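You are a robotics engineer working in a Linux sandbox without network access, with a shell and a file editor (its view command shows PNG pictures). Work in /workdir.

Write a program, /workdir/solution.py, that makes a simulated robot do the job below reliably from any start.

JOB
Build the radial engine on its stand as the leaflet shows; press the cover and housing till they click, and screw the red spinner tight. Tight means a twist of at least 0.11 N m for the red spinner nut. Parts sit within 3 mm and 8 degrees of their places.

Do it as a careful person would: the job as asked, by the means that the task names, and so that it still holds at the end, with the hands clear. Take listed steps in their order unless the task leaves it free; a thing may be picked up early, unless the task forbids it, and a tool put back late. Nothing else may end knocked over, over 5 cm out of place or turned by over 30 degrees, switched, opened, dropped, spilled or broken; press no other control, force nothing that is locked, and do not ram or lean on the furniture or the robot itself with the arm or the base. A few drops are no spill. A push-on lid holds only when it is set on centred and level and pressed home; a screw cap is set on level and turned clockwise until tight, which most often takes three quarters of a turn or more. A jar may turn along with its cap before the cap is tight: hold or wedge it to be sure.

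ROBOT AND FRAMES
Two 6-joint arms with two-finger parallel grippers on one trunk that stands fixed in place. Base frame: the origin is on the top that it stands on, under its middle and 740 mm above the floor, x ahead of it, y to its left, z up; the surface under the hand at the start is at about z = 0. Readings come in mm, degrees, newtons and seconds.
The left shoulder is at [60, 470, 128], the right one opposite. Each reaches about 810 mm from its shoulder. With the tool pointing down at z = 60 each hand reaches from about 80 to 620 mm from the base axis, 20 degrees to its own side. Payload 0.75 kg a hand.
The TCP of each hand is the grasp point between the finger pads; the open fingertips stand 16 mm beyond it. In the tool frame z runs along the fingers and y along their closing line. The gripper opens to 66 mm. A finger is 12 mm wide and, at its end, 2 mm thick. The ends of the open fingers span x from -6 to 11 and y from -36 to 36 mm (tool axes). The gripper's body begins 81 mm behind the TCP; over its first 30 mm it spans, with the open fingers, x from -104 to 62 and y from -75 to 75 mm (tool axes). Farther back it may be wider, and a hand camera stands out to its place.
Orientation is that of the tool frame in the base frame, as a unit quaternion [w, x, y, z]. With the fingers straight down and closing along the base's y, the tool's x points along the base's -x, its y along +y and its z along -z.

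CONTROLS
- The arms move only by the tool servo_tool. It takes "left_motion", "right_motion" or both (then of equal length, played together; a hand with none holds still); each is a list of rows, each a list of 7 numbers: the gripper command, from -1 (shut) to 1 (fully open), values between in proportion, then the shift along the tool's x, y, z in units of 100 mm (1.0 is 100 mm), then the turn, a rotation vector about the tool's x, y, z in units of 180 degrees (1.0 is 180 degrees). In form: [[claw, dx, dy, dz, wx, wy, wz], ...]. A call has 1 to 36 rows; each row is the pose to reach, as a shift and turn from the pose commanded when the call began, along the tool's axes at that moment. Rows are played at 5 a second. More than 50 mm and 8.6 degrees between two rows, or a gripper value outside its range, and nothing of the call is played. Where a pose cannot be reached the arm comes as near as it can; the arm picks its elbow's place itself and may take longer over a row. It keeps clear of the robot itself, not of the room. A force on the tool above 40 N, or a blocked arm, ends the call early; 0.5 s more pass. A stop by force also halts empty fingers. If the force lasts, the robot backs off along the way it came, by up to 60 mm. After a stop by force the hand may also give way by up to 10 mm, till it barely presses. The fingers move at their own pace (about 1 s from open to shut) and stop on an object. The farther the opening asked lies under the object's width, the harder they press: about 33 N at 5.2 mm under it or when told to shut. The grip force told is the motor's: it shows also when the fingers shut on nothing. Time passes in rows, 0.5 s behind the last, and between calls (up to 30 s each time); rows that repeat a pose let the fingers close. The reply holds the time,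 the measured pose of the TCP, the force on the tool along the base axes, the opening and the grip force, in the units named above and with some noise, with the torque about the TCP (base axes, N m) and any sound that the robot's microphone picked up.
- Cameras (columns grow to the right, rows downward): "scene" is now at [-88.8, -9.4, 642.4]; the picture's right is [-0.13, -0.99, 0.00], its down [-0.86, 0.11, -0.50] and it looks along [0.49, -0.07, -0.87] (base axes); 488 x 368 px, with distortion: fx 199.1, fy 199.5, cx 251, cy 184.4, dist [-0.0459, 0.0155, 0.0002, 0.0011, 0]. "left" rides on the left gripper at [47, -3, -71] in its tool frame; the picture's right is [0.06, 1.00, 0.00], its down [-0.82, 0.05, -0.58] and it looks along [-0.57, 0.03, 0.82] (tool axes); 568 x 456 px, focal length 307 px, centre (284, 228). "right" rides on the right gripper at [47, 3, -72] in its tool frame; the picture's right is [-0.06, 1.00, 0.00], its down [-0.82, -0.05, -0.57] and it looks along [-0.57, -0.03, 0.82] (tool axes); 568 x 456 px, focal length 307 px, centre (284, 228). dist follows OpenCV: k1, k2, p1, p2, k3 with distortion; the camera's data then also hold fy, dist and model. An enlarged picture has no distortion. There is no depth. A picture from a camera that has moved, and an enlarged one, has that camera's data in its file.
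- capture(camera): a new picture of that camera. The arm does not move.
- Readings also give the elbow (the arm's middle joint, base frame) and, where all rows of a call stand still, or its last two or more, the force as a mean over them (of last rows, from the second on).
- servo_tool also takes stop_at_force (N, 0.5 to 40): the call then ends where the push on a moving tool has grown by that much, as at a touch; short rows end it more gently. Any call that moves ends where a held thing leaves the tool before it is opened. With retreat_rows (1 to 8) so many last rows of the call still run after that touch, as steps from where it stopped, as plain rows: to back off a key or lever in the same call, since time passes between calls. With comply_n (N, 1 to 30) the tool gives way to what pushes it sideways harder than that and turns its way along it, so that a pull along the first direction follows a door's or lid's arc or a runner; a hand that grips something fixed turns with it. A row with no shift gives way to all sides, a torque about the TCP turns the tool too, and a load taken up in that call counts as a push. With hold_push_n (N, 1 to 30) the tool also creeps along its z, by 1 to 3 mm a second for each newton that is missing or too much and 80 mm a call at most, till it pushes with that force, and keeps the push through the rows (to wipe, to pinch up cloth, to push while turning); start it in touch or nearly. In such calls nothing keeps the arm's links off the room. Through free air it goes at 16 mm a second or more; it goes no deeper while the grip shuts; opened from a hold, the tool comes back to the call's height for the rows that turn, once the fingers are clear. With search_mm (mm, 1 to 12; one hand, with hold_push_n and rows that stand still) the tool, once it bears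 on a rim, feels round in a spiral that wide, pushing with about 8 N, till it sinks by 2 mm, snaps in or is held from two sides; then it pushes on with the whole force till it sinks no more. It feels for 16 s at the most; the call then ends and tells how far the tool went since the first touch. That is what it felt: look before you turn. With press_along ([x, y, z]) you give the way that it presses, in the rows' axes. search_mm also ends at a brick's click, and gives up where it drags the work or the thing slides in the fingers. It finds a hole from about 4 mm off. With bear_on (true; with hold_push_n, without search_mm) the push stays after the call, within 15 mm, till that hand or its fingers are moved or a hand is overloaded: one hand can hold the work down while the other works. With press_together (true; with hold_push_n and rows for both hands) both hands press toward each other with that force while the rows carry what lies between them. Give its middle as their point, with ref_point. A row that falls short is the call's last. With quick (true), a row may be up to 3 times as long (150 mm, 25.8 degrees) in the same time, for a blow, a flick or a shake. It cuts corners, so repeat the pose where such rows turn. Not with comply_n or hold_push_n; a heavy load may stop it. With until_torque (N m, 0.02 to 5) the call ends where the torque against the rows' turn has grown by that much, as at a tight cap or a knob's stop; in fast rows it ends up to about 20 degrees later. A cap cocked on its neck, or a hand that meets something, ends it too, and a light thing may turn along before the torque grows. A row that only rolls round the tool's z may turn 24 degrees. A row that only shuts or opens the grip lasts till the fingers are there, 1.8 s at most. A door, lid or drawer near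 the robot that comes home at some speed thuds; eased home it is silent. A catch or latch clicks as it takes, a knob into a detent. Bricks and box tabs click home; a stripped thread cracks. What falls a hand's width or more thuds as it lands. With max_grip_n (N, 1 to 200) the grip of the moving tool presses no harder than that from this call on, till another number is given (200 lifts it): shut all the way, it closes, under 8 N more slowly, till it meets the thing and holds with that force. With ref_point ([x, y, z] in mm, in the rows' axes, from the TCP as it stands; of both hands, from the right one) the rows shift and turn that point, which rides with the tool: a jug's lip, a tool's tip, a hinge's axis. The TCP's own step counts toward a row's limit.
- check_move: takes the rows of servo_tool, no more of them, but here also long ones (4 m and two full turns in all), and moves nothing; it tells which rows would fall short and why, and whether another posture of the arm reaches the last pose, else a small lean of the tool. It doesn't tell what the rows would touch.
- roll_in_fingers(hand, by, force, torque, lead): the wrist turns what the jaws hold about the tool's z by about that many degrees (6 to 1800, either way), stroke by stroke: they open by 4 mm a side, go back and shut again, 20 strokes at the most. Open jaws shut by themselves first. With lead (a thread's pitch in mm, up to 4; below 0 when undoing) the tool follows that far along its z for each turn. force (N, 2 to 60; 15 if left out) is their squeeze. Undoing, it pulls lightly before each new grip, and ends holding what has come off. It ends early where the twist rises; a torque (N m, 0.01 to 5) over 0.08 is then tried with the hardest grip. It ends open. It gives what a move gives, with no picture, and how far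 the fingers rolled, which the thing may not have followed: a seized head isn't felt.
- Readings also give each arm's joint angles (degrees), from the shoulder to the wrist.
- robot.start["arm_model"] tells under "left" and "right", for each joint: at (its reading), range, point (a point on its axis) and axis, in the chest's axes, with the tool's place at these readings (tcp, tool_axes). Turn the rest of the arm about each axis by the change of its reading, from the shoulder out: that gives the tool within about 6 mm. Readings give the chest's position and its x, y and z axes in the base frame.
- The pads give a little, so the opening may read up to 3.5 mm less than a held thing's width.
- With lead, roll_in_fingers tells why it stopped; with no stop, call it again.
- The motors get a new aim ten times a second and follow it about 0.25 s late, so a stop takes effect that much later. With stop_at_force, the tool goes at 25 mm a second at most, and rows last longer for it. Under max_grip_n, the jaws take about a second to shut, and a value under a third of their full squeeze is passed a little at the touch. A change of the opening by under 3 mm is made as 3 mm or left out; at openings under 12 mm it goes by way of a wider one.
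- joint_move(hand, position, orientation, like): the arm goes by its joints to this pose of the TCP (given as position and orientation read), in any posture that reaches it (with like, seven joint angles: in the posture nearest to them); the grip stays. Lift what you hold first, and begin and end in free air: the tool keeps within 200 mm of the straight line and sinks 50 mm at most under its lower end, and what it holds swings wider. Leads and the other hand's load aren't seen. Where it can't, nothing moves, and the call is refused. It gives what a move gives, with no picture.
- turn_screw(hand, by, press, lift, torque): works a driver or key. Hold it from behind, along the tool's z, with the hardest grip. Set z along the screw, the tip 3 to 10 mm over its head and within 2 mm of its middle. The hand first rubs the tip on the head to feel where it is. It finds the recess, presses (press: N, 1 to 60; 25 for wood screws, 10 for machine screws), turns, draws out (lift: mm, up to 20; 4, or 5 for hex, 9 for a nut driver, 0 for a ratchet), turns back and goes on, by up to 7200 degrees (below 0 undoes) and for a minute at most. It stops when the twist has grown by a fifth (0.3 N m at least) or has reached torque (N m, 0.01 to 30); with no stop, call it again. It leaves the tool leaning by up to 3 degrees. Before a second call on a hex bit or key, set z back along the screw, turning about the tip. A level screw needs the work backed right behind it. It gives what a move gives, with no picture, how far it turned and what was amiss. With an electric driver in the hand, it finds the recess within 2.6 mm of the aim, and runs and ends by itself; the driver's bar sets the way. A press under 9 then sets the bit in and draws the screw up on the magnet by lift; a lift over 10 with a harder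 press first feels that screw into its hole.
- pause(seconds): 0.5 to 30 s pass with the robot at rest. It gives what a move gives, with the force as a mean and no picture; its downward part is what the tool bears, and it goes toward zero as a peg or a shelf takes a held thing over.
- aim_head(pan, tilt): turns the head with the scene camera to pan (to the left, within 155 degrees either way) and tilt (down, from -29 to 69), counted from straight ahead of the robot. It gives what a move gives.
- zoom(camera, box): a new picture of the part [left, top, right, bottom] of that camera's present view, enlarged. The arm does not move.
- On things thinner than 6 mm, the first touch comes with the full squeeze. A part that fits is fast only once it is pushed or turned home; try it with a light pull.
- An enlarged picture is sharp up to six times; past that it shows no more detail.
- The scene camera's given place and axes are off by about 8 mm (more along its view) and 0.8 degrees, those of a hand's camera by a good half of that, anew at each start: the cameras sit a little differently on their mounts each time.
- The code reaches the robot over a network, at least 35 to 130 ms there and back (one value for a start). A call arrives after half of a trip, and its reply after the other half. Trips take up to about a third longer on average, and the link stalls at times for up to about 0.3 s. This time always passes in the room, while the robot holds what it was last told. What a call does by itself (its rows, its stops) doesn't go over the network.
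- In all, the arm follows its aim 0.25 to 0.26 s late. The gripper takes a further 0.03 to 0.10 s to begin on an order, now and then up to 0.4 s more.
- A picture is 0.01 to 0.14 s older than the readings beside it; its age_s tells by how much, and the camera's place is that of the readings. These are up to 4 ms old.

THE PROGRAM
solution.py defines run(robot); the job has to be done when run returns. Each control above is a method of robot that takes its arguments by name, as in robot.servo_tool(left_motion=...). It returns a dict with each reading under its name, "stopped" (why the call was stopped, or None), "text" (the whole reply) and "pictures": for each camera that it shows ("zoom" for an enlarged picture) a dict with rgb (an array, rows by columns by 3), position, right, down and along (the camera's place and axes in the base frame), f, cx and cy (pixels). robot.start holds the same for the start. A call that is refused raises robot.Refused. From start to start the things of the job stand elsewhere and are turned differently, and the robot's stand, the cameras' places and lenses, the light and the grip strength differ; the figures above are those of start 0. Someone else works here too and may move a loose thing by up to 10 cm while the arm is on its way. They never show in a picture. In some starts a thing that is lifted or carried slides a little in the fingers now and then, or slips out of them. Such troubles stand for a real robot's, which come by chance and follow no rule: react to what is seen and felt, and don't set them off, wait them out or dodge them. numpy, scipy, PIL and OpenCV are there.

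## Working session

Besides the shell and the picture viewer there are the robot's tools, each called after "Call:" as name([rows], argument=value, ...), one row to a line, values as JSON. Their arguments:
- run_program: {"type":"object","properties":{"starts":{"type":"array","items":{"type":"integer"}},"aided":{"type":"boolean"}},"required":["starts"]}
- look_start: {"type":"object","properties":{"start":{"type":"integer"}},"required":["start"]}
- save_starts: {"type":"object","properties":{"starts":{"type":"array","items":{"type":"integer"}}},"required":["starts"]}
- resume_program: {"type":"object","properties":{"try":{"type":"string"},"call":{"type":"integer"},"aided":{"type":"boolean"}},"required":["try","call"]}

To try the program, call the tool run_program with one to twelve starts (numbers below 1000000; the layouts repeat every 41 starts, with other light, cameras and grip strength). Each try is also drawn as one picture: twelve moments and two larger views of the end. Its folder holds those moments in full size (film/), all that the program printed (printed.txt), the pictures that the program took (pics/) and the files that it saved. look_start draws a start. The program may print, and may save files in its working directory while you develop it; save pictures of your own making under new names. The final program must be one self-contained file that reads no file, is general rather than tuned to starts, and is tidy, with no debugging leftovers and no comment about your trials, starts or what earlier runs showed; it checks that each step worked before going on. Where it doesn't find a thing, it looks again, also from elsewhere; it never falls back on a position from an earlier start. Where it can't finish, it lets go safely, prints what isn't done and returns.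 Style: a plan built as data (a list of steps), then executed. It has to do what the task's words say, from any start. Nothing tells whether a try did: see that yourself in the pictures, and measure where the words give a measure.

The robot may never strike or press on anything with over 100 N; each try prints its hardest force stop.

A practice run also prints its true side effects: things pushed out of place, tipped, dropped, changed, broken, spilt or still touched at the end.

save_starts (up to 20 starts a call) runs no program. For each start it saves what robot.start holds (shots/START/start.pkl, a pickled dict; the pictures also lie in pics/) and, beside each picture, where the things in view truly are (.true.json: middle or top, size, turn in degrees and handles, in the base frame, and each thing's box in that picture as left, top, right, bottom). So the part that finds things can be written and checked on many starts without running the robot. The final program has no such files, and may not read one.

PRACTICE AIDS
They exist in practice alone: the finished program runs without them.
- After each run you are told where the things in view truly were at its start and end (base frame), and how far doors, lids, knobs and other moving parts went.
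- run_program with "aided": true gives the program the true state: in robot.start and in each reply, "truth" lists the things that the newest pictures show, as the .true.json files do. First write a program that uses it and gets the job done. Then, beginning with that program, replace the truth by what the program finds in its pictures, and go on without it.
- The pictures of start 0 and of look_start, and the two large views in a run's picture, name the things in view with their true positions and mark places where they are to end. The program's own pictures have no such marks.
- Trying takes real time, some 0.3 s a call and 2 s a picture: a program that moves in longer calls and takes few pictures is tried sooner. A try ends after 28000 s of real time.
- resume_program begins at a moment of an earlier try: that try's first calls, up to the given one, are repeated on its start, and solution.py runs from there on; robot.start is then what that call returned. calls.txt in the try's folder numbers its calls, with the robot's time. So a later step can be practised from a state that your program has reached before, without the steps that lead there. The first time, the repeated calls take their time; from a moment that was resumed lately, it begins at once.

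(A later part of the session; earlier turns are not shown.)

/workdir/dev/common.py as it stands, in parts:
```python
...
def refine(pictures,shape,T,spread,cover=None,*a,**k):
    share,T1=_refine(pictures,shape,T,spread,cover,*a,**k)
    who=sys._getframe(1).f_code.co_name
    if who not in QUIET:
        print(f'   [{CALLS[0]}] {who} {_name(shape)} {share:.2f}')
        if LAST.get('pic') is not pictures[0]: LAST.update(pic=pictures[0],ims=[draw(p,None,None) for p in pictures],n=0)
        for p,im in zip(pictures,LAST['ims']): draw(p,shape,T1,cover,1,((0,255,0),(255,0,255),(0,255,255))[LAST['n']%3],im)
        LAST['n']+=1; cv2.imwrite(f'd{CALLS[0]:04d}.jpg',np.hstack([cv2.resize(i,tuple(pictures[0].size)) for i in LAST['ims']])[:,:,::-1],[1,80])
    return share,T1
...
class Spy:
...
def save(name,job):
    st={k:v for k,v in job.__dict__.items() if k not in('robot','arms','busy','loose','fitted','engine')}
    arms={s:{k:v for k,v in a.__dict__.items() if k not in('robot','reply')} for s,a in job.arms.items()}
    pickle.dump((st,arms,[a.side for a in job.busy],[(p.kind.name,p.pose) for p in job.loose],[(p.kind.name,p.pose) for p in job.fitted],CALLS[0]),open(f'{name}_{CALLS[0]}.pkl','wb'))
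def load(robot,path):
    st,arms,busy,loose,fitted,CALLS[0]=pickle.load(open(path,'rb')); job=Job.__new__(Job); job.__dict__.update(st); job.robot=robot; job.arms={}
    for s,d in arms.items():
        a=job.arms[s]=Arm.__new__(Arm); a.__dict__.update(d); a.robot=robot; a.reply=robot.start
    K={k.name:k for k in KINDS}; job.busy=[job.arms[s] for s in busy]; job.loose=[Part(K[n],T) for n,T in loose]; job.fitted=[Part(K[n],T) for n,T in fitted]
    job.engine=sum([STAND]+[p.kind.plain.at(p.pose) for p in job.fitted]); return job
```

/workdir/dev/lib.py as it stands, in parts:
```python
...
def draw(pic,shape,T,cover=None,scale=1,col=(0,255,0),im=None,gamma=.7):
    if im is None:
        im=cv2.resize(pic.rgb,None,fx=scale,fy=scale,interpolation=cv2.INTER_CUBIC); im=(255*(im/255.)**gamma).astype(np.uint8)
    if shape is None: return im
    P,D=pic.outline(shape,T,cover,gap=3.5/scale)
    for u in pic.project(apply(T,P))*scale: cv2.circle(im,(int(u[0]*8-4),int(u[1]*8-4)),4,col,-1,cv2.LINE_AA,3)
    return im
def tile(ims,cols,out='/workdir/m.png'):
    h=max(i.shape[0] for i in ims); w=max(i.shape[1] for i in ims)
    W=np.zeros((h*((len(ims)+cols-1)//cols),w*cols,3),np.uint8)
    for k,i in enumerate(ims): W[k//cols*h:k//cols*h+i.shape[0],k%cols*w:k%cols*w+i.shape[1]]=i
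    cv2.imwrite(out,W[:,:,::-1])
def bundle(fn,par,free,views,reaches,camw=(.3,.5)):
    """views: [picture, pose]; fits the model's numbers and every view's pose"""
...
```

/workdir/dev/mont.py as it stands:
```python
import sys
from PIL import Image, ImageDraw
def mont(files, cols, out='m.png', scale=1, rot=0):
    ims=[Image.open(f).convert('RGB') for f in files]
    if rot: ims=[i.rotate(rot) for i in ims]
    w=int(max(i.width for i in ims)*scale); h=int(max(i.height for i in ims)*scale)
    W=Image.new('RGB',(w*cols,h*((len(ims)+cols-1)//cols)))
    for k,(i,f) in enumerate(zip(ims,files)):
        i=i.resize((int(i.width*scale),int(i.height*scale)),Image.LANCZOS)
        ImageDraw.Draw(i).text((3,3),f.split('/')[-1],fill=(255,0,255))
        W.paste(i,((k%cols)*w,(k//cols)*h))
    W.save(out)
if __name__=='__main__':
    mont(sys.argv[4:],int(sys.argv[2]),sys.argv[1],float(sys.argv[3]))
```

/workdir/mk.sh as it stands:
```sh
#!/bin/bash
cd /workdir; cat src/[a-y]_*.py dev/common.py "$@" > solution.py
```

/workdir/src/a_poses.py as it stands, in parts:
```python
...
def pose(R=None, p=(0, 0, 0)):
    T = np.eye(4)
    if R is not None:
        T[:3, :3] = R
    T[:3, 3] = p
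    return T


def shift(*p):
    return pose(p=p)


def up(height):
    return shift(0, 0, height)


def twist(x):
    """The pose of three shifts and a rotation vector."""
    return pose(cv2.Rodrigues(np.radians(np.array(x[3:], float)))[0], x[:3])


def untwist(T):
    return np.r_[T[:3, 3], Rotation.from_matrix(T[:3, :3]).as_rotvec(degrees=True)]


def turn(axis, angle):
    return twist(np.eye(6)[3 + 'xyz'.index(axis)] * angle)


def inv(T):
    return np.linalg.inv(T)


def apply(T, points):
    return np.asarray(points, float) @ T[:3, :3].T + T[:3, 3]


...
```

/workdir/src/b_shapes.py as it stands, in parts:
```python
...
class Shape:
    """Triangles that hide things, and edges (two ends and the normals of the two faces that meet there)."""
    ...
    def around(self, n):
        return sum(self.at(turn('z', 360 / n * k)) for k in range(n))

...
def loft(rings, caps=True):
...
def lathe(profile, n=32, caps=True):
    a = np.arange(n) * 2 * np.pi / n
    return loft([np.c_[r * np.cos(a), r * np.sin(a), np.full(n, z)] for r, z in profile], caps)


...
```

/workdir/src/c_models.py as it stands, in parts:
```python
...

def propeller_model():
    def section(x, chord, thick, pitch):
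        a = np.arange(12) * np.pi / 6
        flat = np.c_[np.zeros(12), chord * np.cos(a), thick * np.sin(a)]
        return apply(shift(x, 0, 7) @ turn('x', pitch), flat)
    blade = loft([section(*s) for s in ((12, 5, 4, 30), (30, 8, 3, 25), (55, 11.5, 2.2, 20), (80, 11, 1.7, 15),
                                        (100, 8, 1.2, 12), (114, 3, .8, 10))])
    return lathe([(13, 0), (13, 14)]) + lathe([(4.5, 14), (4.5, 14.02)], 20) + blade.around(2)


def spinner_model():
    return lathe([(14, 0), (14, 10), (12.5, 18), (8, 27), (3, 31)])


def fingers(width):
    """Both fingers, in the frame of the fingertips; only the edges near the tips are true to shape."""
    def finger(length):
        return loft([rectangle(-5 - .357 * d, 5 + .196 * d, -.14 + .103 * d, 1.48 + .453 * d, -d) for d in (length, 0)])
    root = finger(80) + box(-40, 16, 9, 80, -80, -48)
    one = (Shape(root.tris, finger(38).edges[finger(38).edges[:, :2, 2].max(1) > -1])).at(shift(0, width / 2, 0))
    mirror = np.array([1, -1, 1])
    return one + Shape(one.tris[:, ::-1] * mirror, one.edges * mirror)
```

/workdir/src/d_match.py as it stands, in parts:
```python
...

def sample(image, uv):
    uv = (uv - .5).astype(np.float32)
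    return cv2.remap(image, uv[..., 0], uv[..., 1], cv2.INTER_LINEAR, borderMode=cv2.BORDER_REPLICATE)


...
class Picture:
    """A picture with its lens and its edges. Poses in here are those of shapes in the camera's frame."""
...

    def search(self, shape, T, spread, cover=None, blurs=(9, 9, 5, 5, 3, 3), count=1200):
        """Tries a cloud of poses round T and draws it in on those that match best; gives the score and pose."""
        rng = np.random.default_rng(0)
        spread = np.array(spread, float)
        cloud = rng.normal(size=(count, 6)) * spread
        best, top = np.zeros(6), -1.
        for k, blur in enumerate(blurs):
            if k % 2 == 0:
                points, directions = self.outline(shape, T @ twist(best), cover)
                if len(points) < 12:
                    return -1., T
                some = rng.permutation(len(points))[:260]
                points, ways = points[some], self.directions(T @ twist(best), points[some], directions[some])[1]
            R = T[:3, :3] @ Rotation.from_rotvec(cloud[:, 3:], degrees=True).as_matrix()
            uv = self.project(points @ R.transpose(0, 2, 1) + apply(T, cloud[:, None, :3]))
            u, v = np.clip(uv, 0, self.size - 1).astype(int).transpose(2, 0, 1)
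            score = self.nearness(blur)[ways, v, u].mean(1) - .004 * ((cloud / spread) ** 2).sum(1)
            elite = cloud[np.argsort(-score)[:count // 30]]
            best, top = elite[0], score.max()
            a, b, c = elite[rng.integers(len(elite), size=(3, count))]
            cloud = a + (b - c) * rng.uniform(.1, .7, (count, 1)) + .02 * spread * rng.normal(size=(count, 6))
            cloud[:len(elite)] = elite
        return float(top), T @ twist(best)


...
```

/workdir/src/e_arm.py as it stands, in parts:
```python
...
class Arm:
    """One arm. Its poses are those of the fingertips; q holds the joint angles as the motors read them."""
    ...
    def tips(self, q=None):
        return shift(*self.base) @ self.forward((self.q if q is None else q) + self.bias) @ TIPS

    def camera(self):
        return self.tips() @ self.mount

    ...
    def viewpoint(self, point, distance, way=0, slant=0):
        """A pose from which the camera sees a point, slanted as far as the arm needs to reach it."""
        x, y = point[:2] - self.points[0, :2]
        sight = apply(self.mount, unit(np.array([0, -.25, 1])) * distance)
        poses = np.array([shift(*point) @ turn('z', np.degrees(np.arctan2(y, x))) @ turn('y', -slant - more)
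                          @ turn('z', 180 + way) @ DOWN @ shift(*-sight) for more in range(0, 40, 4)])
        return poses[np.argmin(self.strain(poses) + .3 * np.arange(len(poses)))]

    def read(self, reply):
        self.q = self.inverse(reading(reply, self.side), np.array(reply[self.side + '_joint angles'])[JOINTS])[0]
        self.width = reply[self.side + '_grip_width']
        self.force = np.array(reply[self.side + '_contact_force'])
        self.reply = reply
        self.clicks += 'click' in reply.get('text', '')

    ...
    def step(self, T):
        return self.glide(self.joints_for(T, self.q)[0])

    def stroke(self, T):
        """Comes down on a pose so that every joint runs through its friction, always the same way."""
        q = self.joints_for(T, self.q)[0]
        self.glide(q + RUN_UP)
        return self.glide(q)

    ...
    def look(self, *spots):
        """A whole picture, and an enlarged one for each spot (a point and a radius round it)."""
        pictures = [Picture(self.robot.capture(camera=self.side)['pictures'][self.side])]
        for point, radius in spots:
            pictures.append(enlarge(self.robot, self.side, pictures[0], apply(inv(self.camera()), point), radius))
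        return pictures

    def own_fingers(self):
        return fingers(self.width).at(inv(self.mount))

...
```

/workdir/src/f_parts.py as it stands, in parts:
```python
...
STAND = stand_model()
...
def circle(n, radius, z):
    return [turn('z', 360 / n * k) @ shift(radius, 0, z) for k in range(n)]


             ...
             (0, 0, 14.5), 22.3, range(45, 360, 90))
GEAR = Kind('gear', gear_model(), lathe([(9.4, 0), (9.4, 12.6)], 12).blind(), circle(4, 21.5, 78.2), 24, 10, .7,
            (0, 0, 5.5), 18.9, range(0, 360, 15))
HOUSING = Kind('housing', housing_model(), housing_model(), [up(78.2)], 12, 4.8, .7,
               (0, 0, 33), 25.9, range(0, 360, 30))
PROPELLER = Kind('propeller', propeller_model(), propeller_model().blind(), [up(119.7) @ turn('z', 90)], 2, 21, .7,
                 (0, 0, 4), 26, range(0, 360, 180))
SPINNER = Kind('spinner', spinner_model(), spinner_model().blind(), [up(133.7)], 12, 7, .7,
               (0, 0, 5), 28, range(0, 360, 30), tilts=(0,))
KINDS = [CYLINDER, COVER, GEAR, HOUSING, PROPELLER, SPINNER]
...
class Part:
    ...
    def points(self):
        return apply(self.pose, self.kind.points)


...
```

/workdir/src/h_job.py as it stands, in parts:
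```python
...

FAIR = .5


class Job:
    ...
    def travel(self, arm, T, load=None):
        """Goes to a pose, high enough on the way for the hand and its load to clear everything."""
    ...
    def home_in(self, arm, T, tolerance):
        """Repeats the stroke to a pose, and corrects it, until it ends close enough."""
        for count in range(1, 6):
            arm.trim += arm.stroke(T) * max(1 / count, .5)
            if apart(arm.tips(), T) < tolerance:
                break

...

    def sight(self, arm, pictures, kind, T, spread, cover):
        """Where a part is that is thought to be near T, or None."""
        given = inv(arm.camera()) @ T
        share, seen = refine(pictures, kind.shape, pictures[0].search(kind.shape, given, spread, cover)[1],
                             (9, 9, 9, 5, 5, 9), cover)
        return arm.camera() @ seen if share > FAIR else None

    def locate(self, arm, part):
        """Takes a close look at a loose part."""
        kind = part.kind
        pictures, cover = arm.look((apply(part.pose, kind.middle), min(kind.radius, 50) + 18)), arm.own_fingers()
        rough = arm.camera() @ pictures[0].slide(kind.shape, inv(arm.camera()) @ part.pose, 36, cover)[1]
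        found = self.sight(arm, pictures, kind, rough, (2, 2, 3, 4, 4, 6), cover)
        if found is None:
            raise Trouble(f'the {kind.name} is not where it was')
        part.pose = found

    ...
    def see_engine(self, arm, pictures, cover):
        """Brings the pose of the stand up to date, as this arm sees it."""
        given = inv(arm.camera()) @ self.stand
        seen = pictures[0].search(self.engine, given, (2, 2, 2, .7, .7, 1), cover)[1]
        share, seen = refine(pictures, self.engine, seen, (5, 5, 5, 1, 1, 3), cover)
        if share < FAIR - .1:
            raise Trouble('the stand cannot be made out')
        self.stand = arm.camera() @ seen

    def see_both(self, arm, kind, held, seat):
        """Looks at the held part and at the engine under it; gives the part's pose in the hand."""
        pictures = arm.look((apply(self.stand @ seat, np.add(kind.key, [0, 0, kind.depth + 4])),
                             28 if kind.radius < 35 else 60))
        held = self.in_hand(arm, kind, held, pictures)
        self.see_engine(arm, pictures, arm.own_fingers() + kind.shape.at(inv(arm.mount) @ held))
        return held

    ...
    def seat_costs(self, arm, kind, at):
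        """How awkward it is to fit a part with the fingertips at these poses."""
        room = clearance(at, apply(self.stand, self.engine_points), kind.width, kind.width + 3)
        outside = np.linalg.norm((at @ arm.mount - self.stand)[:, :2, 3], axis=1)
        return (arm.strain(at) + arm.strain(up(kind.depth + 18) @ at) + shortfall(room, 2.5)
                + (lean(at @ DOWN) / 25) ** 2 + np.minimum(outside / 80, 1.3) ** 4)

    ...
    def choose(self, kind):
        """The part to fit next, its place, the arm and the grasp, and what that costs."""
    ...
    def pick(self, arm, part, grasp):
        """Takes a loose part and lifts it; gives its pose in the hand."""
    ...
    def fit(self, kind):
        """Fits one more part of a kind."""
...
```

View /workdir/m.png

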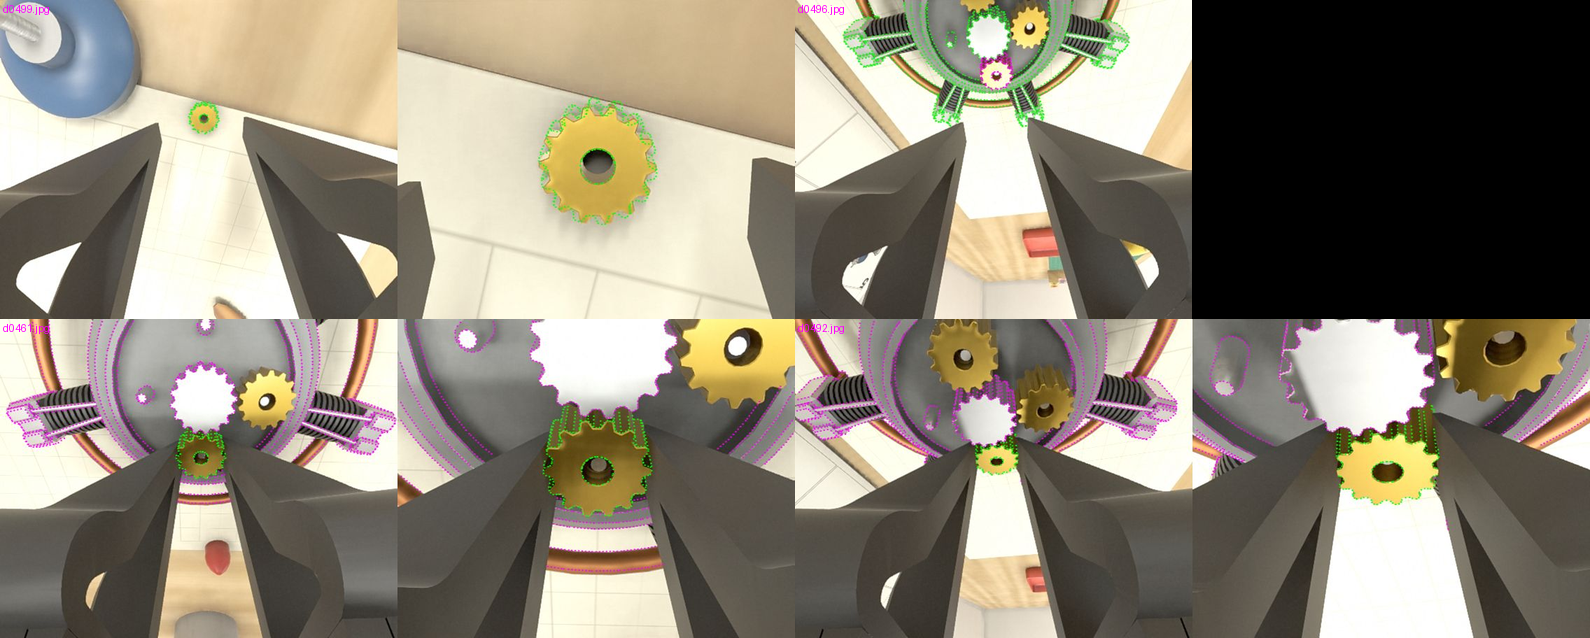

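```bash
cd /workdir && python3 - <<'E'
p='src/h_job.py'; s=open(p).read()
old=s[s.index("    def sight("):s.index("    def locate(")]
new='''    def sight(self, arm, pictures, kind, T, spread, cover):
        """Where a part is that is thought to be near T, or None."""
        share, seen = match(pictures, kind.shape, inv(arm.camera()) @ T, spread, (9, 9, 9, 5, 5, 9), cover)
        return arm.camera() @ seen if share > FAIR else None

'''
s=s.replace(old,new)
s=s.replace("FAIR = .5\n","")
s=s.replace('''        seen = pictures[0].search(self.engine, given, (2, 2, 2, .7, .7, 1), cover)[1]
        share, seen = refine(pictures, self.engine, seen, (5, 5, 5, 1, 1, 3), cover)
''','''        share, seen = match(pictures, self.engine, given, (2, 2, 2, .7, .7, 1), (5, 5, 3, .5, .5, 3), cover)
''')
open(p,'w').write(s)
p='src/d_match.py'; s=open(p).read()
s=s.replace("count=1200):\n        \"\"\"Tries","count=1200, seed=0):\n        \"\"\"Tries").replace("default_rng(0)","default_rng(seed)")
s=s.replace('''def sample(image, uv):''','''FAIR, GOOD = .5, .64    # shares of an outline that the edges in a picture meet


def sample(image, uv):''')
s=s.rstrip('\n')+'''


def match(pictures, shape, T, spread, give, cover=None, tries=6):
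    """Searches round T, ever more widely, until the outline is well met; gives the best share and its pose."""
    found = []
    for k in range(tries):
        start = T @ twist(np.random.default_rng(k).normal(size=6) * spread * (k > 1))
        rough = pictures[-(k % 2)].search(shape, start, np.multiply(spread, 1 + k // 2 / 2), cover, seed=k)[1]
        found.append(refine(pictures, shape, rough, give, cover))
        if found[-1][0] > GOOD:
            break
    return max(found, key=lambda fit: fit[0])


'''
open(p,'w').write(s)
p='src/f_parts.py'; s=open(p).read()
s=s.replace("circle(4, 21.5, 78.2), 24, 10,","circle(4, 21.5, 79), 24, 9.2,")
open(p,'w').write(s)
p='dev/common.py'; s=open(p).read()
s=s.replace("who=sys._getframe(1).f_code.co_name\n","who=sys._getframe(1).f_code.co_name\n    if who=='match': who=sys._getframe(2).f_code.co_name\n")
open(p,'w').write(s)
E
cat > dev/x12.py <<'E'
def run(robot):
    robot=Spy(robot); job=load(robot,'/workdir/runs/022_start2/s_496.pkl')
    for k in [GEAR]+[HOUSING]:
        job.fit(k); save('s',job)
    log=[]
    for kind,side,views in ((PROPELLER,'right',((150,0,0),(150,60,0),(150,-70,10),(140,0,35),(140,150,0),(130,0,-25))),(SPINNER,'left',((120,0,0),(120,60,10),(120,0,35),(120,140,0)))):
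        part=[p for p in job.loose if p.kind is kind][0]; arm=job.arms[side]
        for d,way,slant in views:
            c=apply(part.pose,kind.middle)
            try: job.travel(arm,arm.viewpoint(c,d+40,way,slant))
            except Trouble as e: print(e); continue
            pics=arm.look((c,min(kind.radius,50)+10))
            log.append((kind.name,part.pose,arm.camera(),arm.own_fingers().tris,[dict(rgb=p.rgb,f=p.f,cx=p.centre[0],cy=p.centre[1],right=[1,0,0],down=[0,1,0],along=[0,0,1],position=[0,0,0]) for p in pics]))
    pickle.dump(log,open('views.pkl','wb'))
E
./mk.sh dev/x12.py; python3 -c "import solution"
```

```text
(no output)
```

Call:
resume_program(try="022_start2", call=496, aided=true)

```text
start 2: the program ran to its end; ended at 584 s after 105 calls; force stops 0; side effects: none; picture: runs/023_start2/film.png
truly, at the start (base frame, mm): finned cylinder middle [517.0, 390.0, 17.0], turned 165.0 degrees; finned cylinder middle [437.0, 355.0, 18.0], turned 93.0 degrees; finned cylinder middle [436.0, 231.0, 18.0], turned -16.0 degrees; finned cylinder middle [471.0, 284.0, 18.0], turned -25.0 degrees; finned cylinder middle [325.0, 306.0, 18.0], turned 59.0 degrees; finned cylinder middle [387.0, 171.0, 18.0], turned -47.0 degrees; finned cylinder middle [245.0, 377.0, 18.0], turned 38.0 degrees; planet gear middle [484.0, -105.0, 12.0], turned -162.0 degrees; planet gear middle [516.0, -236.0, 12.0], turned 149.0 degrees; planet gear middle [350.0, -405.0, 12.0], turned -73.0 degrees; wooden propeller middle [212.0, -173.0, 12.0], turned -40.0 degrees; crankcase cover middle [445.0, -190.0, 18.0], turned -90.0 degrees; blue gear housing middle [438.0, -427.0, 35.0], turned 80.0 degrees; red spinner nut middle [194.0, -5.0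, 21.0], turned 106.0 degrees; engine stand middle [372.0, 15.0, 40.0], turned -90.0 degrees; cream work board middle [355.0, 15.0, 3.0], turned -90.0 degrees
truly, at the end (base frame, mm): finned cylinder middle [316.0, -10.0, 58.0], turned -155.0 degrees; wooden propeller middle [212.0, -173.0, 12.0], turned -40.0 degrees; blue gear housing middle [372.0, 17.0, 110.0], turned 30.0 degrees; red spinner nut middle [194.0, -5.0, 21.0], turned 106.0 degrees; cream work board middle [355.0, 15.0, 3.0], turned -90.0 degrees; engine stand middle [374.0, 17.0, 40.0], turned -90.0 degrees; grass pack middle [241.0, -655.0, 12.0], turned -91.0 degrees; putty pack middle [309.0, -655.0, 14.0], turned -90.0 degrees; pigment set middle [171.0, -668.0, 17.0], turned -92.0 degrees; address label middle [330.0, -810.0, 75.0], turned -90.0 degrees; wheel set middle [100.0, -668.0, 15.0], turned -90.0 degrees; label feeder middle [356.0, -810.0, 38.0], turned -90.0 degrees; brown carton left top flap middle [195.0, -830.0, 8.0], turned to 0.0 degrees (shut 90.0, open 0.0); figure kit middle [20.0, -668.0, 13.0], turned -90.0 degrees; brown carton left wall middle [115.0, -830.0, 8.0], turned to 2.0 degrees (shut 90.0, open 0.0); brown carton front top flap middle [199.0, -865.0, 2.0], turned to 0.0 degrees (shut 90.0, open 0.0)
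truly, parts that move: brown carton left top flap turns from 90 (shut) to 0 (open) degrees: 0 at the start, 0 to 0 on the way, 0 at the end; brown carton left wall turns from 90 (shut) to 0 (open) degrees: 2 at the start, 2 to 2 on the way, 2 at the end; brown carton front top flap turns from 90 (shut) to 0 (open) degrees: 0 at the start, 0 to 0 on the way, 0 at the end
06 -0.89 -0.36  0.47  0.83]
   [517] sight gear 0.77
   held [  0.89  -0.3    7.19  -2.71 -23.58  -8.01] change [-1.18  0.44 -0.73  1.92  5.01  0.21]
   [517] see_engine stand 0.72
   both: stand [371.37  16.76   0.21  -0.2   -0.31  -0.48] rel [-0.21 -0.44  7.33  1.87  5.35  0.35]
   [521] stroke miss [-0.35  2.38  4.39] F [-0.3  3.7  7.2]
   [523] stroke miss [-0.41  0.31  2.89] F [-0.3  0.7  3.1]
   [524] step miss [ 0.27 -0.44 -3.61] F [0.4 1.  3.3]
   [525] step miss [ 0.65 -0.24 -9.19] F [-0.4  2.8  3.2]
   [527] sight gear 0.99
   held [  0.82  -0.2    6.59  -1.92 -24.54  -8.12] change [-0.04 -0.18  0.61 -0.72  1.01 -0.07]
   [527] see_engine stand 0.79
   both: stand [371.94  16.68  -0.04  -0.22  -0.24  -0.62] rel [-0.02 -0.16 -8.31 -1.25  0.69  0.73]
   [528] grip (27.9,) 27.9
   [531] see_engine stand 0.81
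   [531] sight gear 1.00
  FITTED [ 0.11 -0.13  1.63 -0.06  0.56  0.81]
[531] t=492.5 CHOOSE housing [ 438.  -427.     3.5    0.     0.    80. ] seat 0 right grasp 0 -10 cost 0.6
   [535] sight housing 0.93
   [541] grip (0,) 24.5
   [544] sight housing 0.91
   held [-0.97 -0.03 32.13  0.06 -9.66 -1.24] change [ 0.16  0.38  1.27 -0.07 -0.04 -0.73]
   [552] sight housing 0.89
   held [-1.04 -0.07 31.83  0.22 -9.8   0.38] change [-0.02 -0.01  0.3  -0.02  0.15 -1.63]
   [552] see_engine stand 0.76
   both: stand [371.46  17.28   0.72   0.23  -0.07  -0.45] rel [ 0.03 -0.51  7.57 -0.56  0.42 -2.01]
   [556] stroke miss [-0.11  0.3   0.73] F [-0.5  0.9  2.3]
   [557] step miss [ 0.78 -0.54 -2.97] F [1.5 5.  7. ]
   [558] step miss [ 1.3  -0.36 -3.27] F [ 2.8  6.6 10.9]
   [560] sight housing 0.89
   held [ -0.96  -0.08  31.93   0.4  -10.18   1.14] change [-0.29 -0.06 -0.1  -0.12  0.38 -0.77]
   [560] see_engine stand 0.76
   both: stand [372.17  16.74  -0.25   0.11  -0.18  -0.51] rel [ 0.71  0.18 -2.4   0.18  0.07 -0.64]
   press 12 [ 1.18  0.49 -2.57] [ 1.4  4.  13.1] 0
   press 18 [ 2.08  1.07 -3.11] [-1.8 -1.4 20.6] 0
   [563] servo_tool SAYS ['heard: snap']
   press 24 [ 1.83  1.2  -3.77] [-3.6 -3.7 25.9] 0
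   [565] sight housing 0.89
   held [ -0.56   0.02  31.56   1.47 -12.16   1.56] change [-1.49 -0.69  0.37 -1.05  1.97 -0.5 ]
   [565] see_engine stand 0.78
   both: stand [372.05  17.15  -0.29   0.15  -0.06  -0.49] rel [ 0.12  0.21 -3.42 -0.1   0.2  -0.71]
   [566] step miss [ 0.09  0.15 -3.2 ] F [-0.7  0.7  5.9]
   [567] grip (34.9,) 34.7
   [570] see_engine stand 0.88
   [570] sight housing 0.90
  FITTED [ 0.01  0.24  1.23 -0.02 -0.2   1.71]
```

```bash
cd /workdir && rm -f m.png; cat > dev/v2.py <<'E'
exec(open('/workdir/dev/lib.py').read())
log=pickle.load(open('runs/023_start2/views.pkl','rb'))
K={k.name:k for k in KINDS}; ims=[]
for name,T,cam,ft,pics in log:
    for d in (pics[:1] if name=='propeller' else pics[1:]):
        p=Picture(d); ims.append(cv2.resize(draw(p,K[name].shape,inv(cam)@T,gamma=1),None,fx=.75,fy=.75,interpolation=cv2.INTER_AREA))
tile(ims,4)
E
python3 dev/v2.py; python3 - <<'E'
import json
for t in json.load(open('/workdir/shots/2/pics/000_scene.true.json'))['things']:
    if 'prop' in t['name'] or 'spinn' in t['name'] or 'hous' in t['name']: print(t)
E
```

```text
{'name': 'wooden propeller', 'centre': [212.0, -173.0, 12.0], 'size': [228.0, 26.0, 14.0], 'yaw': -40.0, 'tilt': 0, 'foot_top_z': [5.0, 19.0], 'box': [286, 218, 325, 271]}
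{'name': 'blue gear housing', 'centre': [438.0, -427.0, 35.0], 'size': [79.0, 79.0, 63.0], 'yaw': 80.0, 'tilt': 6, 'foot_top_z': [-1.0, 72.0], 'box': [351, 177, 373, 196]}
{'name': 'red spinner nut', 'centre': [194.0, -5.0, 21.0], 'size': [28.0, 28.0, 31.0], 'yaw': 106.0, 'tilt': 0, 'foot_top_z': [5.0, 36.0], 'box': [249, 242, 259, 253]}
```

View /workdir/m.png

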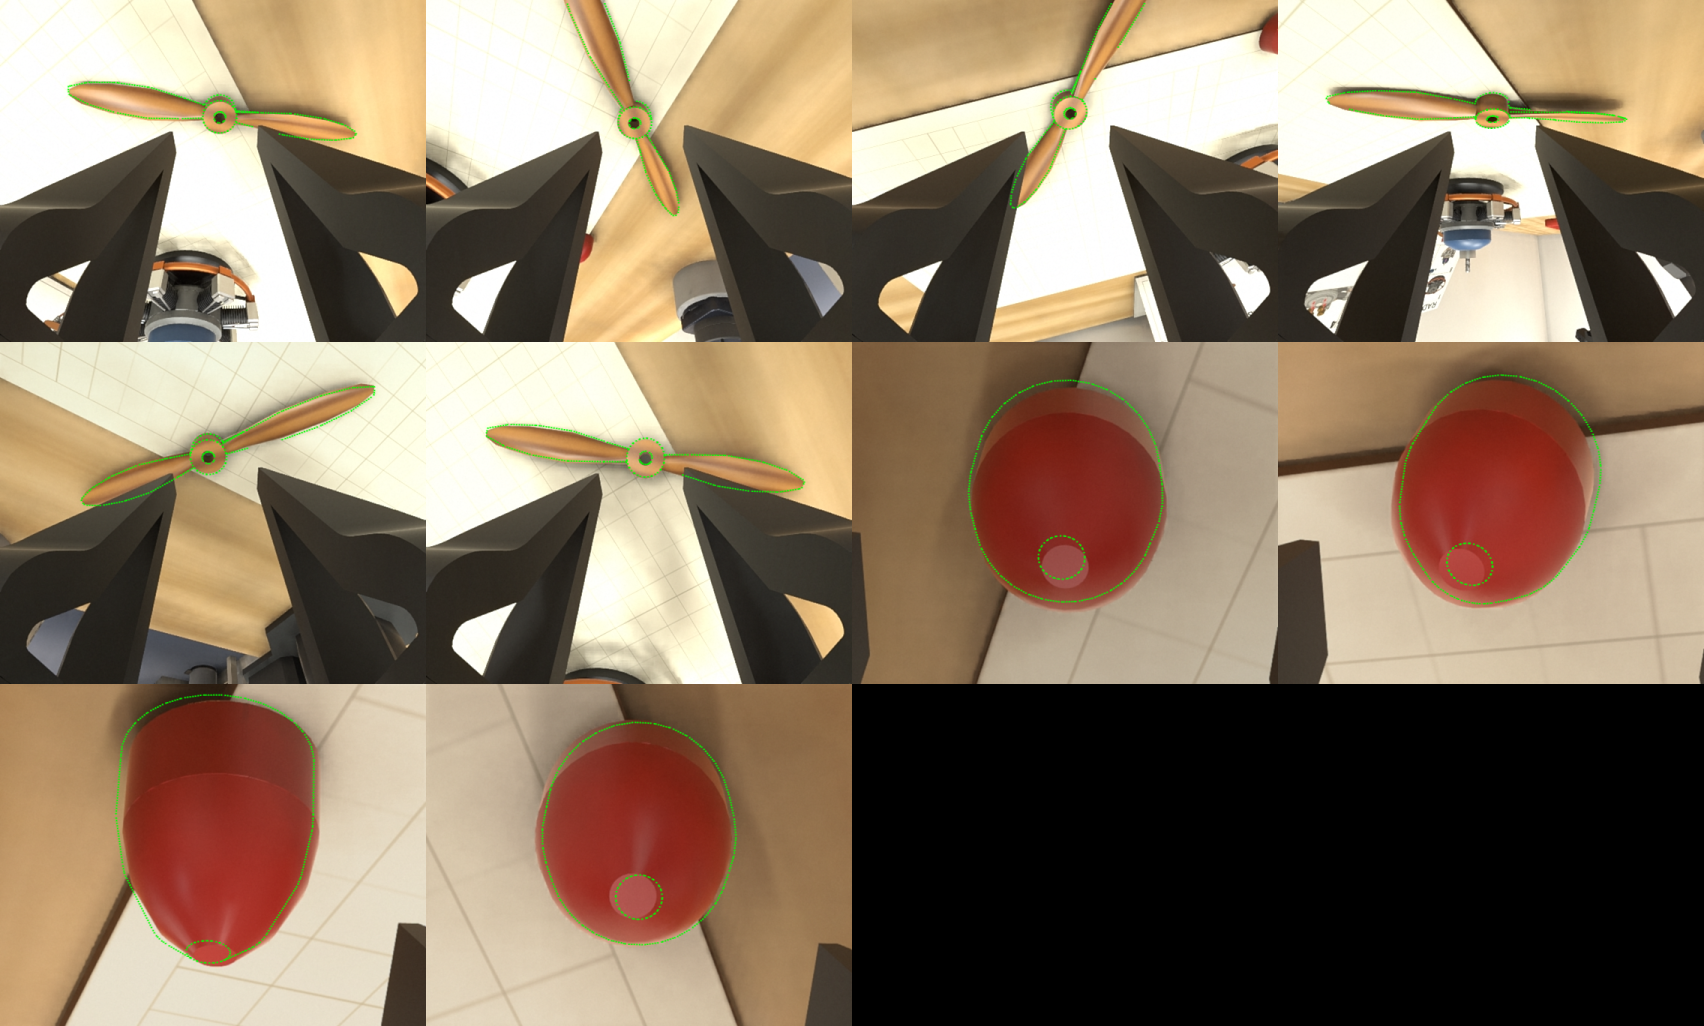

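```bash
cd /workdir && rm -f m.png; cat > dev/fit3.py <<'E'
exec(open('/workdir/dev/lib.py').read())
log=pickle.load(open('runs/023_start2/views.pkl','rb'))
def spin(r0,h0,r1,r2,r3,r4,h):
    return lathe([(r0,0),(r0,h0)],40)+lathe([(r0,h0),(r1,h0+(h-h0)*.25),(r2,h0+(h-h0)*.5),(r3,h0+(h-h0)*.75),(r4,h)],40)
XS=(12,25,40,55,70,85,100,108,113.5)
def prop(R,H,r,p0,p1,t0,t1,z,y0,y1,**c):
    def section(k,x):
        a=np.arange(12)*np.pi/6; u=(x-12)/102
        return apply(shift(x,y0+y1*u,z)@turn('x',p0+(p1-p0)*u),np.c_[np.zeros(12),c[f'c{k}']*np.cos(a),min(t0+(t1-t0)*u,c[f'c{k}']*.9)*np.sin(a)])
    return lathe([(R,0),(R,H)])+lathe([(r,H),(r,H+.02)],20)+loft([section(k,x) for k,x in enumerate(XS)]).around(2)
ims=[]
for name,fn,par,fixed in (('spinner',spin,dict(r0=14,h0=11.5,r1=13,r2=11,r3=7.7,r4=3,h=31),('r0',)),
   ('propeller',prop,dict(R=13,H=14,r=4.5,p0=30,p1=10,t0=4,t1=.8,z=7,y0=0,y1=0,c0=5,c1=7,c2=9.5,c3=11,c4=11,c5=10,c6=7.5,c7=5,c8=2),('H',))):
    views=[]
    for n,T,cam,ft,pics in log:
        if n!=name: continue
        P=[Picture(d) for d in pics]; cover=Shape(ft,STAND.edges[:0])
        sh,T1=refine(P,fn(**par),inv(cam)@T,(3,3,3,2,2,3),cover,reaches=(9,5,3,2)); print(sh,untwist(inv(T)@cam@T1))
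        views+=[[p,T1] for p in (P if name=='propeller' else P[1:])]
    par,Ts=bundle(fn,par,[k for k in par if k not in fixed],views,(5,3,2,1.5),camw=(1,2))
    for (p,_),T in list(zip(views,Ts))[:4] if name=='spinner' else [list(zip(views,Ts))[k] for k in (0,1,6,7)]:
        ims.append(cv2.resize(draw(p,fn(**par),T,gamma=1),None,fx=.75,fy=.75,interpolation=cv2.INTER_AREA))
tile(ims,4)
E
OMP_NUM_THREADS=1 python3 dev/fit3.py
```

```text
0.8998318193263019 [-0.94 -0.58  0.32 -0.12 -0.4  -0.22]
0.8141271284096154 [-1.25 -0.18  0.17  0.27 -0.31 -0.12]
0.6985569189604844 [-0.96 -1.   -0.12 -0.   -0.93  0.07]
0.872742053569152 [-0.79 -0.44  0.25  0.09  0.25 -0.41]
rms 0.302 2486
h0=11.74(0.04), r1=13.06(0.02), r2=10.99(0.02), r3=8.34(0.03), r4=3.02(0.01), h=30.94(0.06)
0.6623765750228228 [ 0.    0.39  0.42 -1.22 -0.19  0.1 ]
0.7572284526407623 [-0.13  0.39 -0.72 -1.42  0.27  0.08]
0.7868487806510751 [ 0.01  1.66 -0.98  1.07  1.46  1.34]
0.5959298479305721 [ 0.38  2.12 -0.73 -0.45 -0.79 -1.15]
0.7568473834715364 [-0.13  1.39  0.55 -0.18 -0.48  0.23]
0.8317260642118557 [ 0.38 -0.36  0.28 -4.36 -1.15  0.76]
rms 0.353 4534
R=12.94(0.03), r=4.42(0.02), p0=35.93(0.42), p1=9.72(0.54), t0=2.67(0.09), t1=1.24(0.20), z=6.85(0.04), y0=0.05(0.04), y1=-0.07(0.26), c0=6.04(0.07), c1=8.39(0.04), c2=10.27(0.03), c3=11.97(0.03), c4=11.15(0.04), c5=10.46(0.07), c6=8.00(0.11), c7=6.03(0.16), c8=2.41(0.27)
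```

View /workdir/m.png

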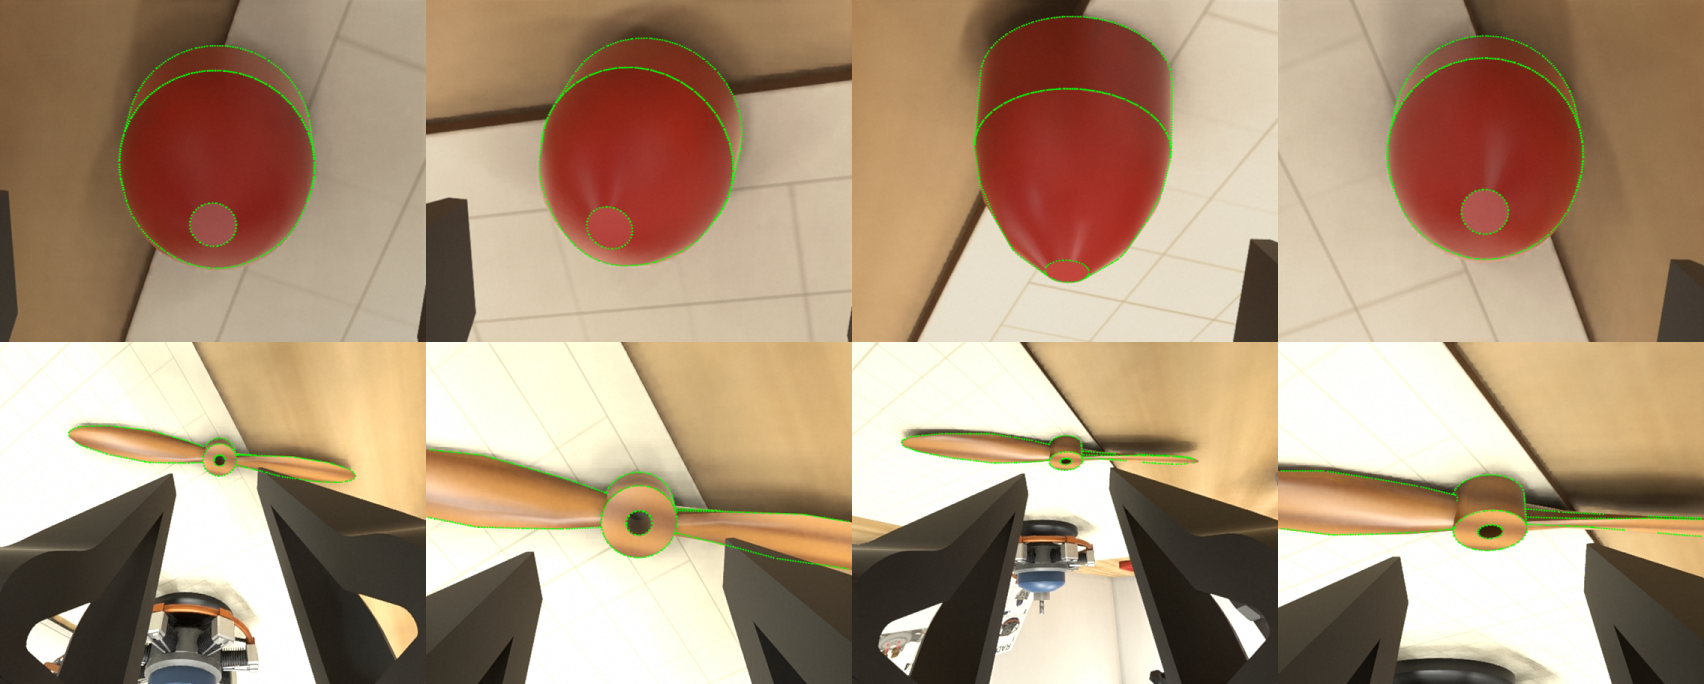

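```bash
cd /workdir && python3 - <<'E'
p='src/c_models.py'; s=open(p).read()
a=s.index("def propeller_model"); b=s.index("def fingers")
s=s[:a]+'''def propeller_model():
    def section(x, chord):
        a, outward = np.arange(12) * np.pi / 6, (x - 12) / 102
        flat = np.c_[np.zeros(12), chord * np.cos(a), (2.7 - 1.4 * outward) * np.sin(a)]
        return apply(shift(x, 0, 6.9) @ turn('x', 36 - 26 * outward), flat)
    chords = {12: 6, 25: 8.4, 40: 10.3, 55: 11.9, 70: 11.2, 85: 10.4, 100: 8, 108: 6, 113.5: 2.4}
    blade = loft([section(x, chord) for x, chord in chords.items()])
    return lathe([(12.95, 0), (12.95, 14)]) + lathe([(4.42, 14), (4.42, 14.02)], 20) + blade.around(2)


def spinner_model():
    return lathe([(14, 0), (14, 11.74)]) + lathe([(14, 11.74), (13.06, 16.54), (11, 21.34), (8.34, 26.14), (3.02, 30.94)])


'''+s[b:]
open(p,'w').write(s)
p='src/f_parts.py'; s=open(p).read()
s=s.replace("[up(78.2)], 12, 4.8,","[up(79.2)], 12, 3.8,").replace("up(119.7)","up(120.7)").replace("up(133.7)","up(134.7)")
open(p,'w').write(s)
E
python3 - <<'E'
exec(open('/workdir/dev/lib.py').read())
class R: start=pickle.load(open('/workdir/shots/2/start.pkl','rb'))
for s in ('left','right'):
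    a=Arm(R,s); print(apply(inv(a.tool),a.points[5]),a.tool[:3,:3].T@a.axes[5],a.low,a.high)
E
cat > dev/x12.py <<'E'
def run(robot):
    robot=Spy(robot); job=load(robot,'/workdir/runs/023_start2/s_570.pkl')
    job.fitted[-1].pose=HOUSING.seats[0]; job.engine=sum([STAND]+[p.kind.plain.at(p.pose) for p in job.fitted])
    job.fit(PROPELLER); save('s',job)
    kind=SPINNER
    part, seat, arm, g, cost = job.choose(kind)
    held = job.pick(arm, part, shift(*kind.hold)@inv(shift(*kind.hold))@kind.grasps[g]@shift(3.5,0,2))
    seat = seat @ kind.turns[job.seat_costs(arm, kind, job.stand @ seat @ kind.turns @ inv(held)).argmin()]
    def at(height, aside=(0, 0)): return job.stand @ seat @ shift(*aside, kind.depth + height) @ inv(held)
    def miss(): return apply(inv(job.stand @ seat) @ arm.tips() @ held, kind.key) - kind.key - [0, 0, kind.depth]
    job.travel(arm, at(18), kind); job.home_in(arm, at(8), 1.5)
    held = job.see_both(arm, kind, held, seat); job.home_in(arm, at(4), 1)
    aside = np.zeros(2)
    for count in range(10):
        arm.stroke(at(0, aside))
        if np.linalg.norm(miss()[:2]) < kind.slack * (1 + count / 10): break
        aside -= .5 * miss()[:2]
    arm.step(at(-4, aside)); arm.step(at(-7, aside))
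    held = job.see_both(arm, kind, held, seat); print(arm.q)
    job.x=(held,seat); save('s',job)
E
./mk.sh dev/x12.py; python3 -c "import solution"
```

```text
[ -0.01  -0.04 -95.02] [-0.  0. -1.] [-175. -104.    2. -175. -105. -175.] [175.  70. 178. 175. 126. 175.]
[  0.01   0.03 -95.03] [ 0. -0.  1.] [-175. -104.    2. -175. -105. -175.] [175.  70. 178. 175. 126. 175.]
```

Call:
resume_program(try="023_start2", call=570, aided=true)

```text
start 2: the program ran to its end; ended at 606 s after 63 calls; force stops 0; side effects: radial spinner is still touched; picture: runs/024_start2/film.png
truly, at the start (base frame, mm): finned cylinder middle [517.0, 390.0, 17.0], turned 165.0 degrees; finned cylinder middle [437.0, 355.0, 18.0], turned 93.0 degrees; finned cylinder middle [436.0, 231.0, 18.0], turned -16.0 degrees; finned cylinder middle [471.0, 284.0, 18.0], turned -25.0 degrees; finned cylinder middle [325.0, 306.0, 18.0], turned 59.0 degrees; finned cylinder middle [387.0, 171.0, 18.0], turned -47.0 degrees; finned cylinder middle [245.0, 377.0, 18.0], turned 38.0 degrees; planet gear middle [484.0, -105.0, 12.0], turned -162.0 degrees; planet gear middle [516.0, -236.0, 12.0], turned 149.0 degrees; planet gear middle [350.0, -405.0, 12.0], turned -73.0 degrees; wooden propeller middle [212.0, -173.0, 12.0], turned -40.0 degrees; crankcase cover middle [445.0, -190.0, 18.0], turned -90.0 degrees; blue gear housing middle [438.0, -427.0, 35.0], turned 80.0 degrees; red spinner nut middle [194.0, -5.0, 21.0], turned 106.0 degrees; engine stand middle [372.0, 15.0, 40.0], turned -90.0 degrees; cream work board middle [355.0, 15.0, 3.0], turned -90.0 degrees
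truly, at the end (base frame, mm): finned cylinder middle [351.0, -40.0, 58.0], turned -103.0 degrees; finned cylinder middle [404.0, 69.0, 58.0], turned 51.0 degrees; finned cylinder middle [351.0, 81.0, 58.0], turned 103.0 degrees; finned cylinder middle [309.0, -6.0, 58.0], turned -154.0 degrees; finned cylinder middle [309.0, 48.0, 58.0], turned 154.0 degrees; finned cylinder middle [427.0, 21.0, 58.0], turned 1.0 degrees; finned cylinder middle [404.0, -27.0, 58.0], turned -50.0 degrees; wooden propeller middle [365.0, 21.0, 127.0], turned 93.0 degrees; crankcase cover middle [365.0, 21.0, 80.0], turned -180.0 degrees; blue gear housing middle [365.0, 21.0, 110.0], turned 31.0 degrees; red spinner nut middle [373.0, 17.0, 157.0], turned -30.0 degrees; engine stand middle [367.0, 21.0, 40.0], turned -90.0 degrees; cream work board middle [355.0, 15.0, 3.0], turned -90.0 degrees; grass pack middle [241.0, -655.0, 12.0], turned -91.0 degrees; putty pack middle [309.0, -655.0, 14.0], turned -90.0 degrees; radial engine leaflet middle [639.0, 95.0, 133.0], turned -90.0 degrees
HOOSE propeller [ 212. -173.    5.    0.    0.  -40.] seat 90 right grasp 0 -18 cost 1.0
   [573] sight propeller 0.90
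   [579] grip (0,) 24.8
   [582] sight propeller 0.85
   held [  1.56  -0.09   4.83  -0.31 -18.95   0.73] change [-1.03  0.12 -0.8   0.13  0.97 -0.06]
   [589] sight propeller 0.85
   held [  1.54  -0.12   4.65  -0.23 -18.7    0.73] change [ 0.05  0.03  0.18 -0.07 -0.25 -0.01]
   [589] see_engine stand 0.82
   both: stand [371.65  17.51   1.09   0.14   0.2   -0.24] rel [-0.79 -0.13  7.47 -0.45  0.09 -0.47]
   [593] stroke miss [-0.49 -0.36 -0.44] F [-1.1 -0.2  0.8]
   [594] step miss [-0.88 -0.18 -4.05] F [0.1 1.  2.6]
   [595] step miss [ -0.25  -0.41 -22.44] F [1.1 1.8 2.6]
   [597] sight propeller 0.86
   held [  1.51  -0.12   4.54  -0.25 -18.54   0.75] change [ 0.04  0.    0.11  0.02 -0.16 -0.02]
   [597] see_engine stand 0.81
   both: stand [371.87  17.11   0.66  -0.     0.1   -0.3 ] rel [ -0.1   -0.4  -21.91   0.22   0.04   0.03]
   [598] grip (35,) 34.7
   [601] see_engine stand 0.84
   [601] sight propeller 0.93
  FITTED [ 0.25 -0.27  0.1   0.36 -0.65  0.13]
[601] t=539.9 CHOOSE spinner [194.   -5.    5.5   0.    0.  106. ] seat 0 left grasp 0 0 cost 2.6
   [605] sight spinner 0.86
   [609] grip (0,) 25.7
   [612] sight spinner 0.76
   held [ 4.28  0.05  2.08  0.   -0.61 -0.59] change [-0.72 -1.44  1.15 -0.3   0.3  -0.06]
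   [617] sight spinner 0.28
   [617] sight spinner 0.61
   [617] sight spinner 0.32
   [617] sight spinner 0.61
   [617] sight spinner 0.33
   [617] sight spinner 0.50
   held [ 4.24  0.07  1.96 -0.06 -0.23 -0.18] change [ 0.05  0.01  0.09  0.06 -0.38 -0.41]
   [617] see_engine stand 0.71
   both: stand [372.    18.24   1.72   0.54   0.54  -0.51] rel [-1.1  -0.32  6.37 -0.12 -0.73 -0.2 ]
   [625] stroke miss [0.83 0.13 0.3 ] F [ 0.7 -1.5  3.5]
   [627] stroke miss [ 0.2   0.9  -0.64] F [-2.3 -0.5  1.3]
   [629] stroke miss [ 0.05 -0.71  0.06] F [ 0.6 -2.6  2.6]
   [630] step miss [ 0.34 -0.33 -1.78] F [  7.2 -11.4  13.5]
   [631] step miss [ 0.42 -0.38 -1.99] F [  5.5 -10.   13.6]
   [633] sight spinner 0.27
   [633] sight spinner 0.60
   [633] sight spinner 0.28
   [633] sight spinner 0.58
   [633] sight spinner 0.30
   [633] sight spinner 0.47
   held [ 4.84 -0.15  1.81  0.12  0.12 -3.  ] change [-0.59 -0.02  0.12 -0.18 -0.34  2.81]
   [633] see_engine stand 0.67
   both: stand [364.95  19.9    0.09  -0.06   0.15  -0.12] rel [ 8.29  0.91 -0.24 -0.27 -0.16  2.38]
[  54.82   42.48   37.37    4.09   96.58 -155.51]
```

```bash
cd /workdir && rm -f m.png; ls runs/024_start2/pics | tail -8; python3 dev/mont.py m.png 2 .7 runs/024_start2/d0617.jpg runs/024_start2/d0633.jpg runs/024_start2/d0612.jpg runs/024_start2/d0597.jpg; tail -22 runs/024_start2/calls.txt | tr '\n' ';'
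```

```text
668_left.json
668_left.png
669_zoom.json
669_zoom.png
684_left.json
684_left.png
685_zoom.json
685_zoom.png
612 586.4 s zoom;613 591.4 s servo_tool;614 592.2 s joint_move;615 593.0 s joint_move;616 593.0 s capture;617 593.1 s zoom;618 595.0 s joint_move;619 595.9 s joint_move;620 596.6 s joint_move;621 597.5 s joint_move;622 598.3 s joint_move;623 599.1 s joint_move;624 599.9 s joint_move;625 600.7 s joint_move;626 601.5 s joint_move;627 602.3 s joint_move;628 603.1 s joint_move;629 604.0 s joint_move;630 604.8 s joint_move;631 605.5 s joint_move;632 605.6 s capture;633 605.6 s zoom;
```

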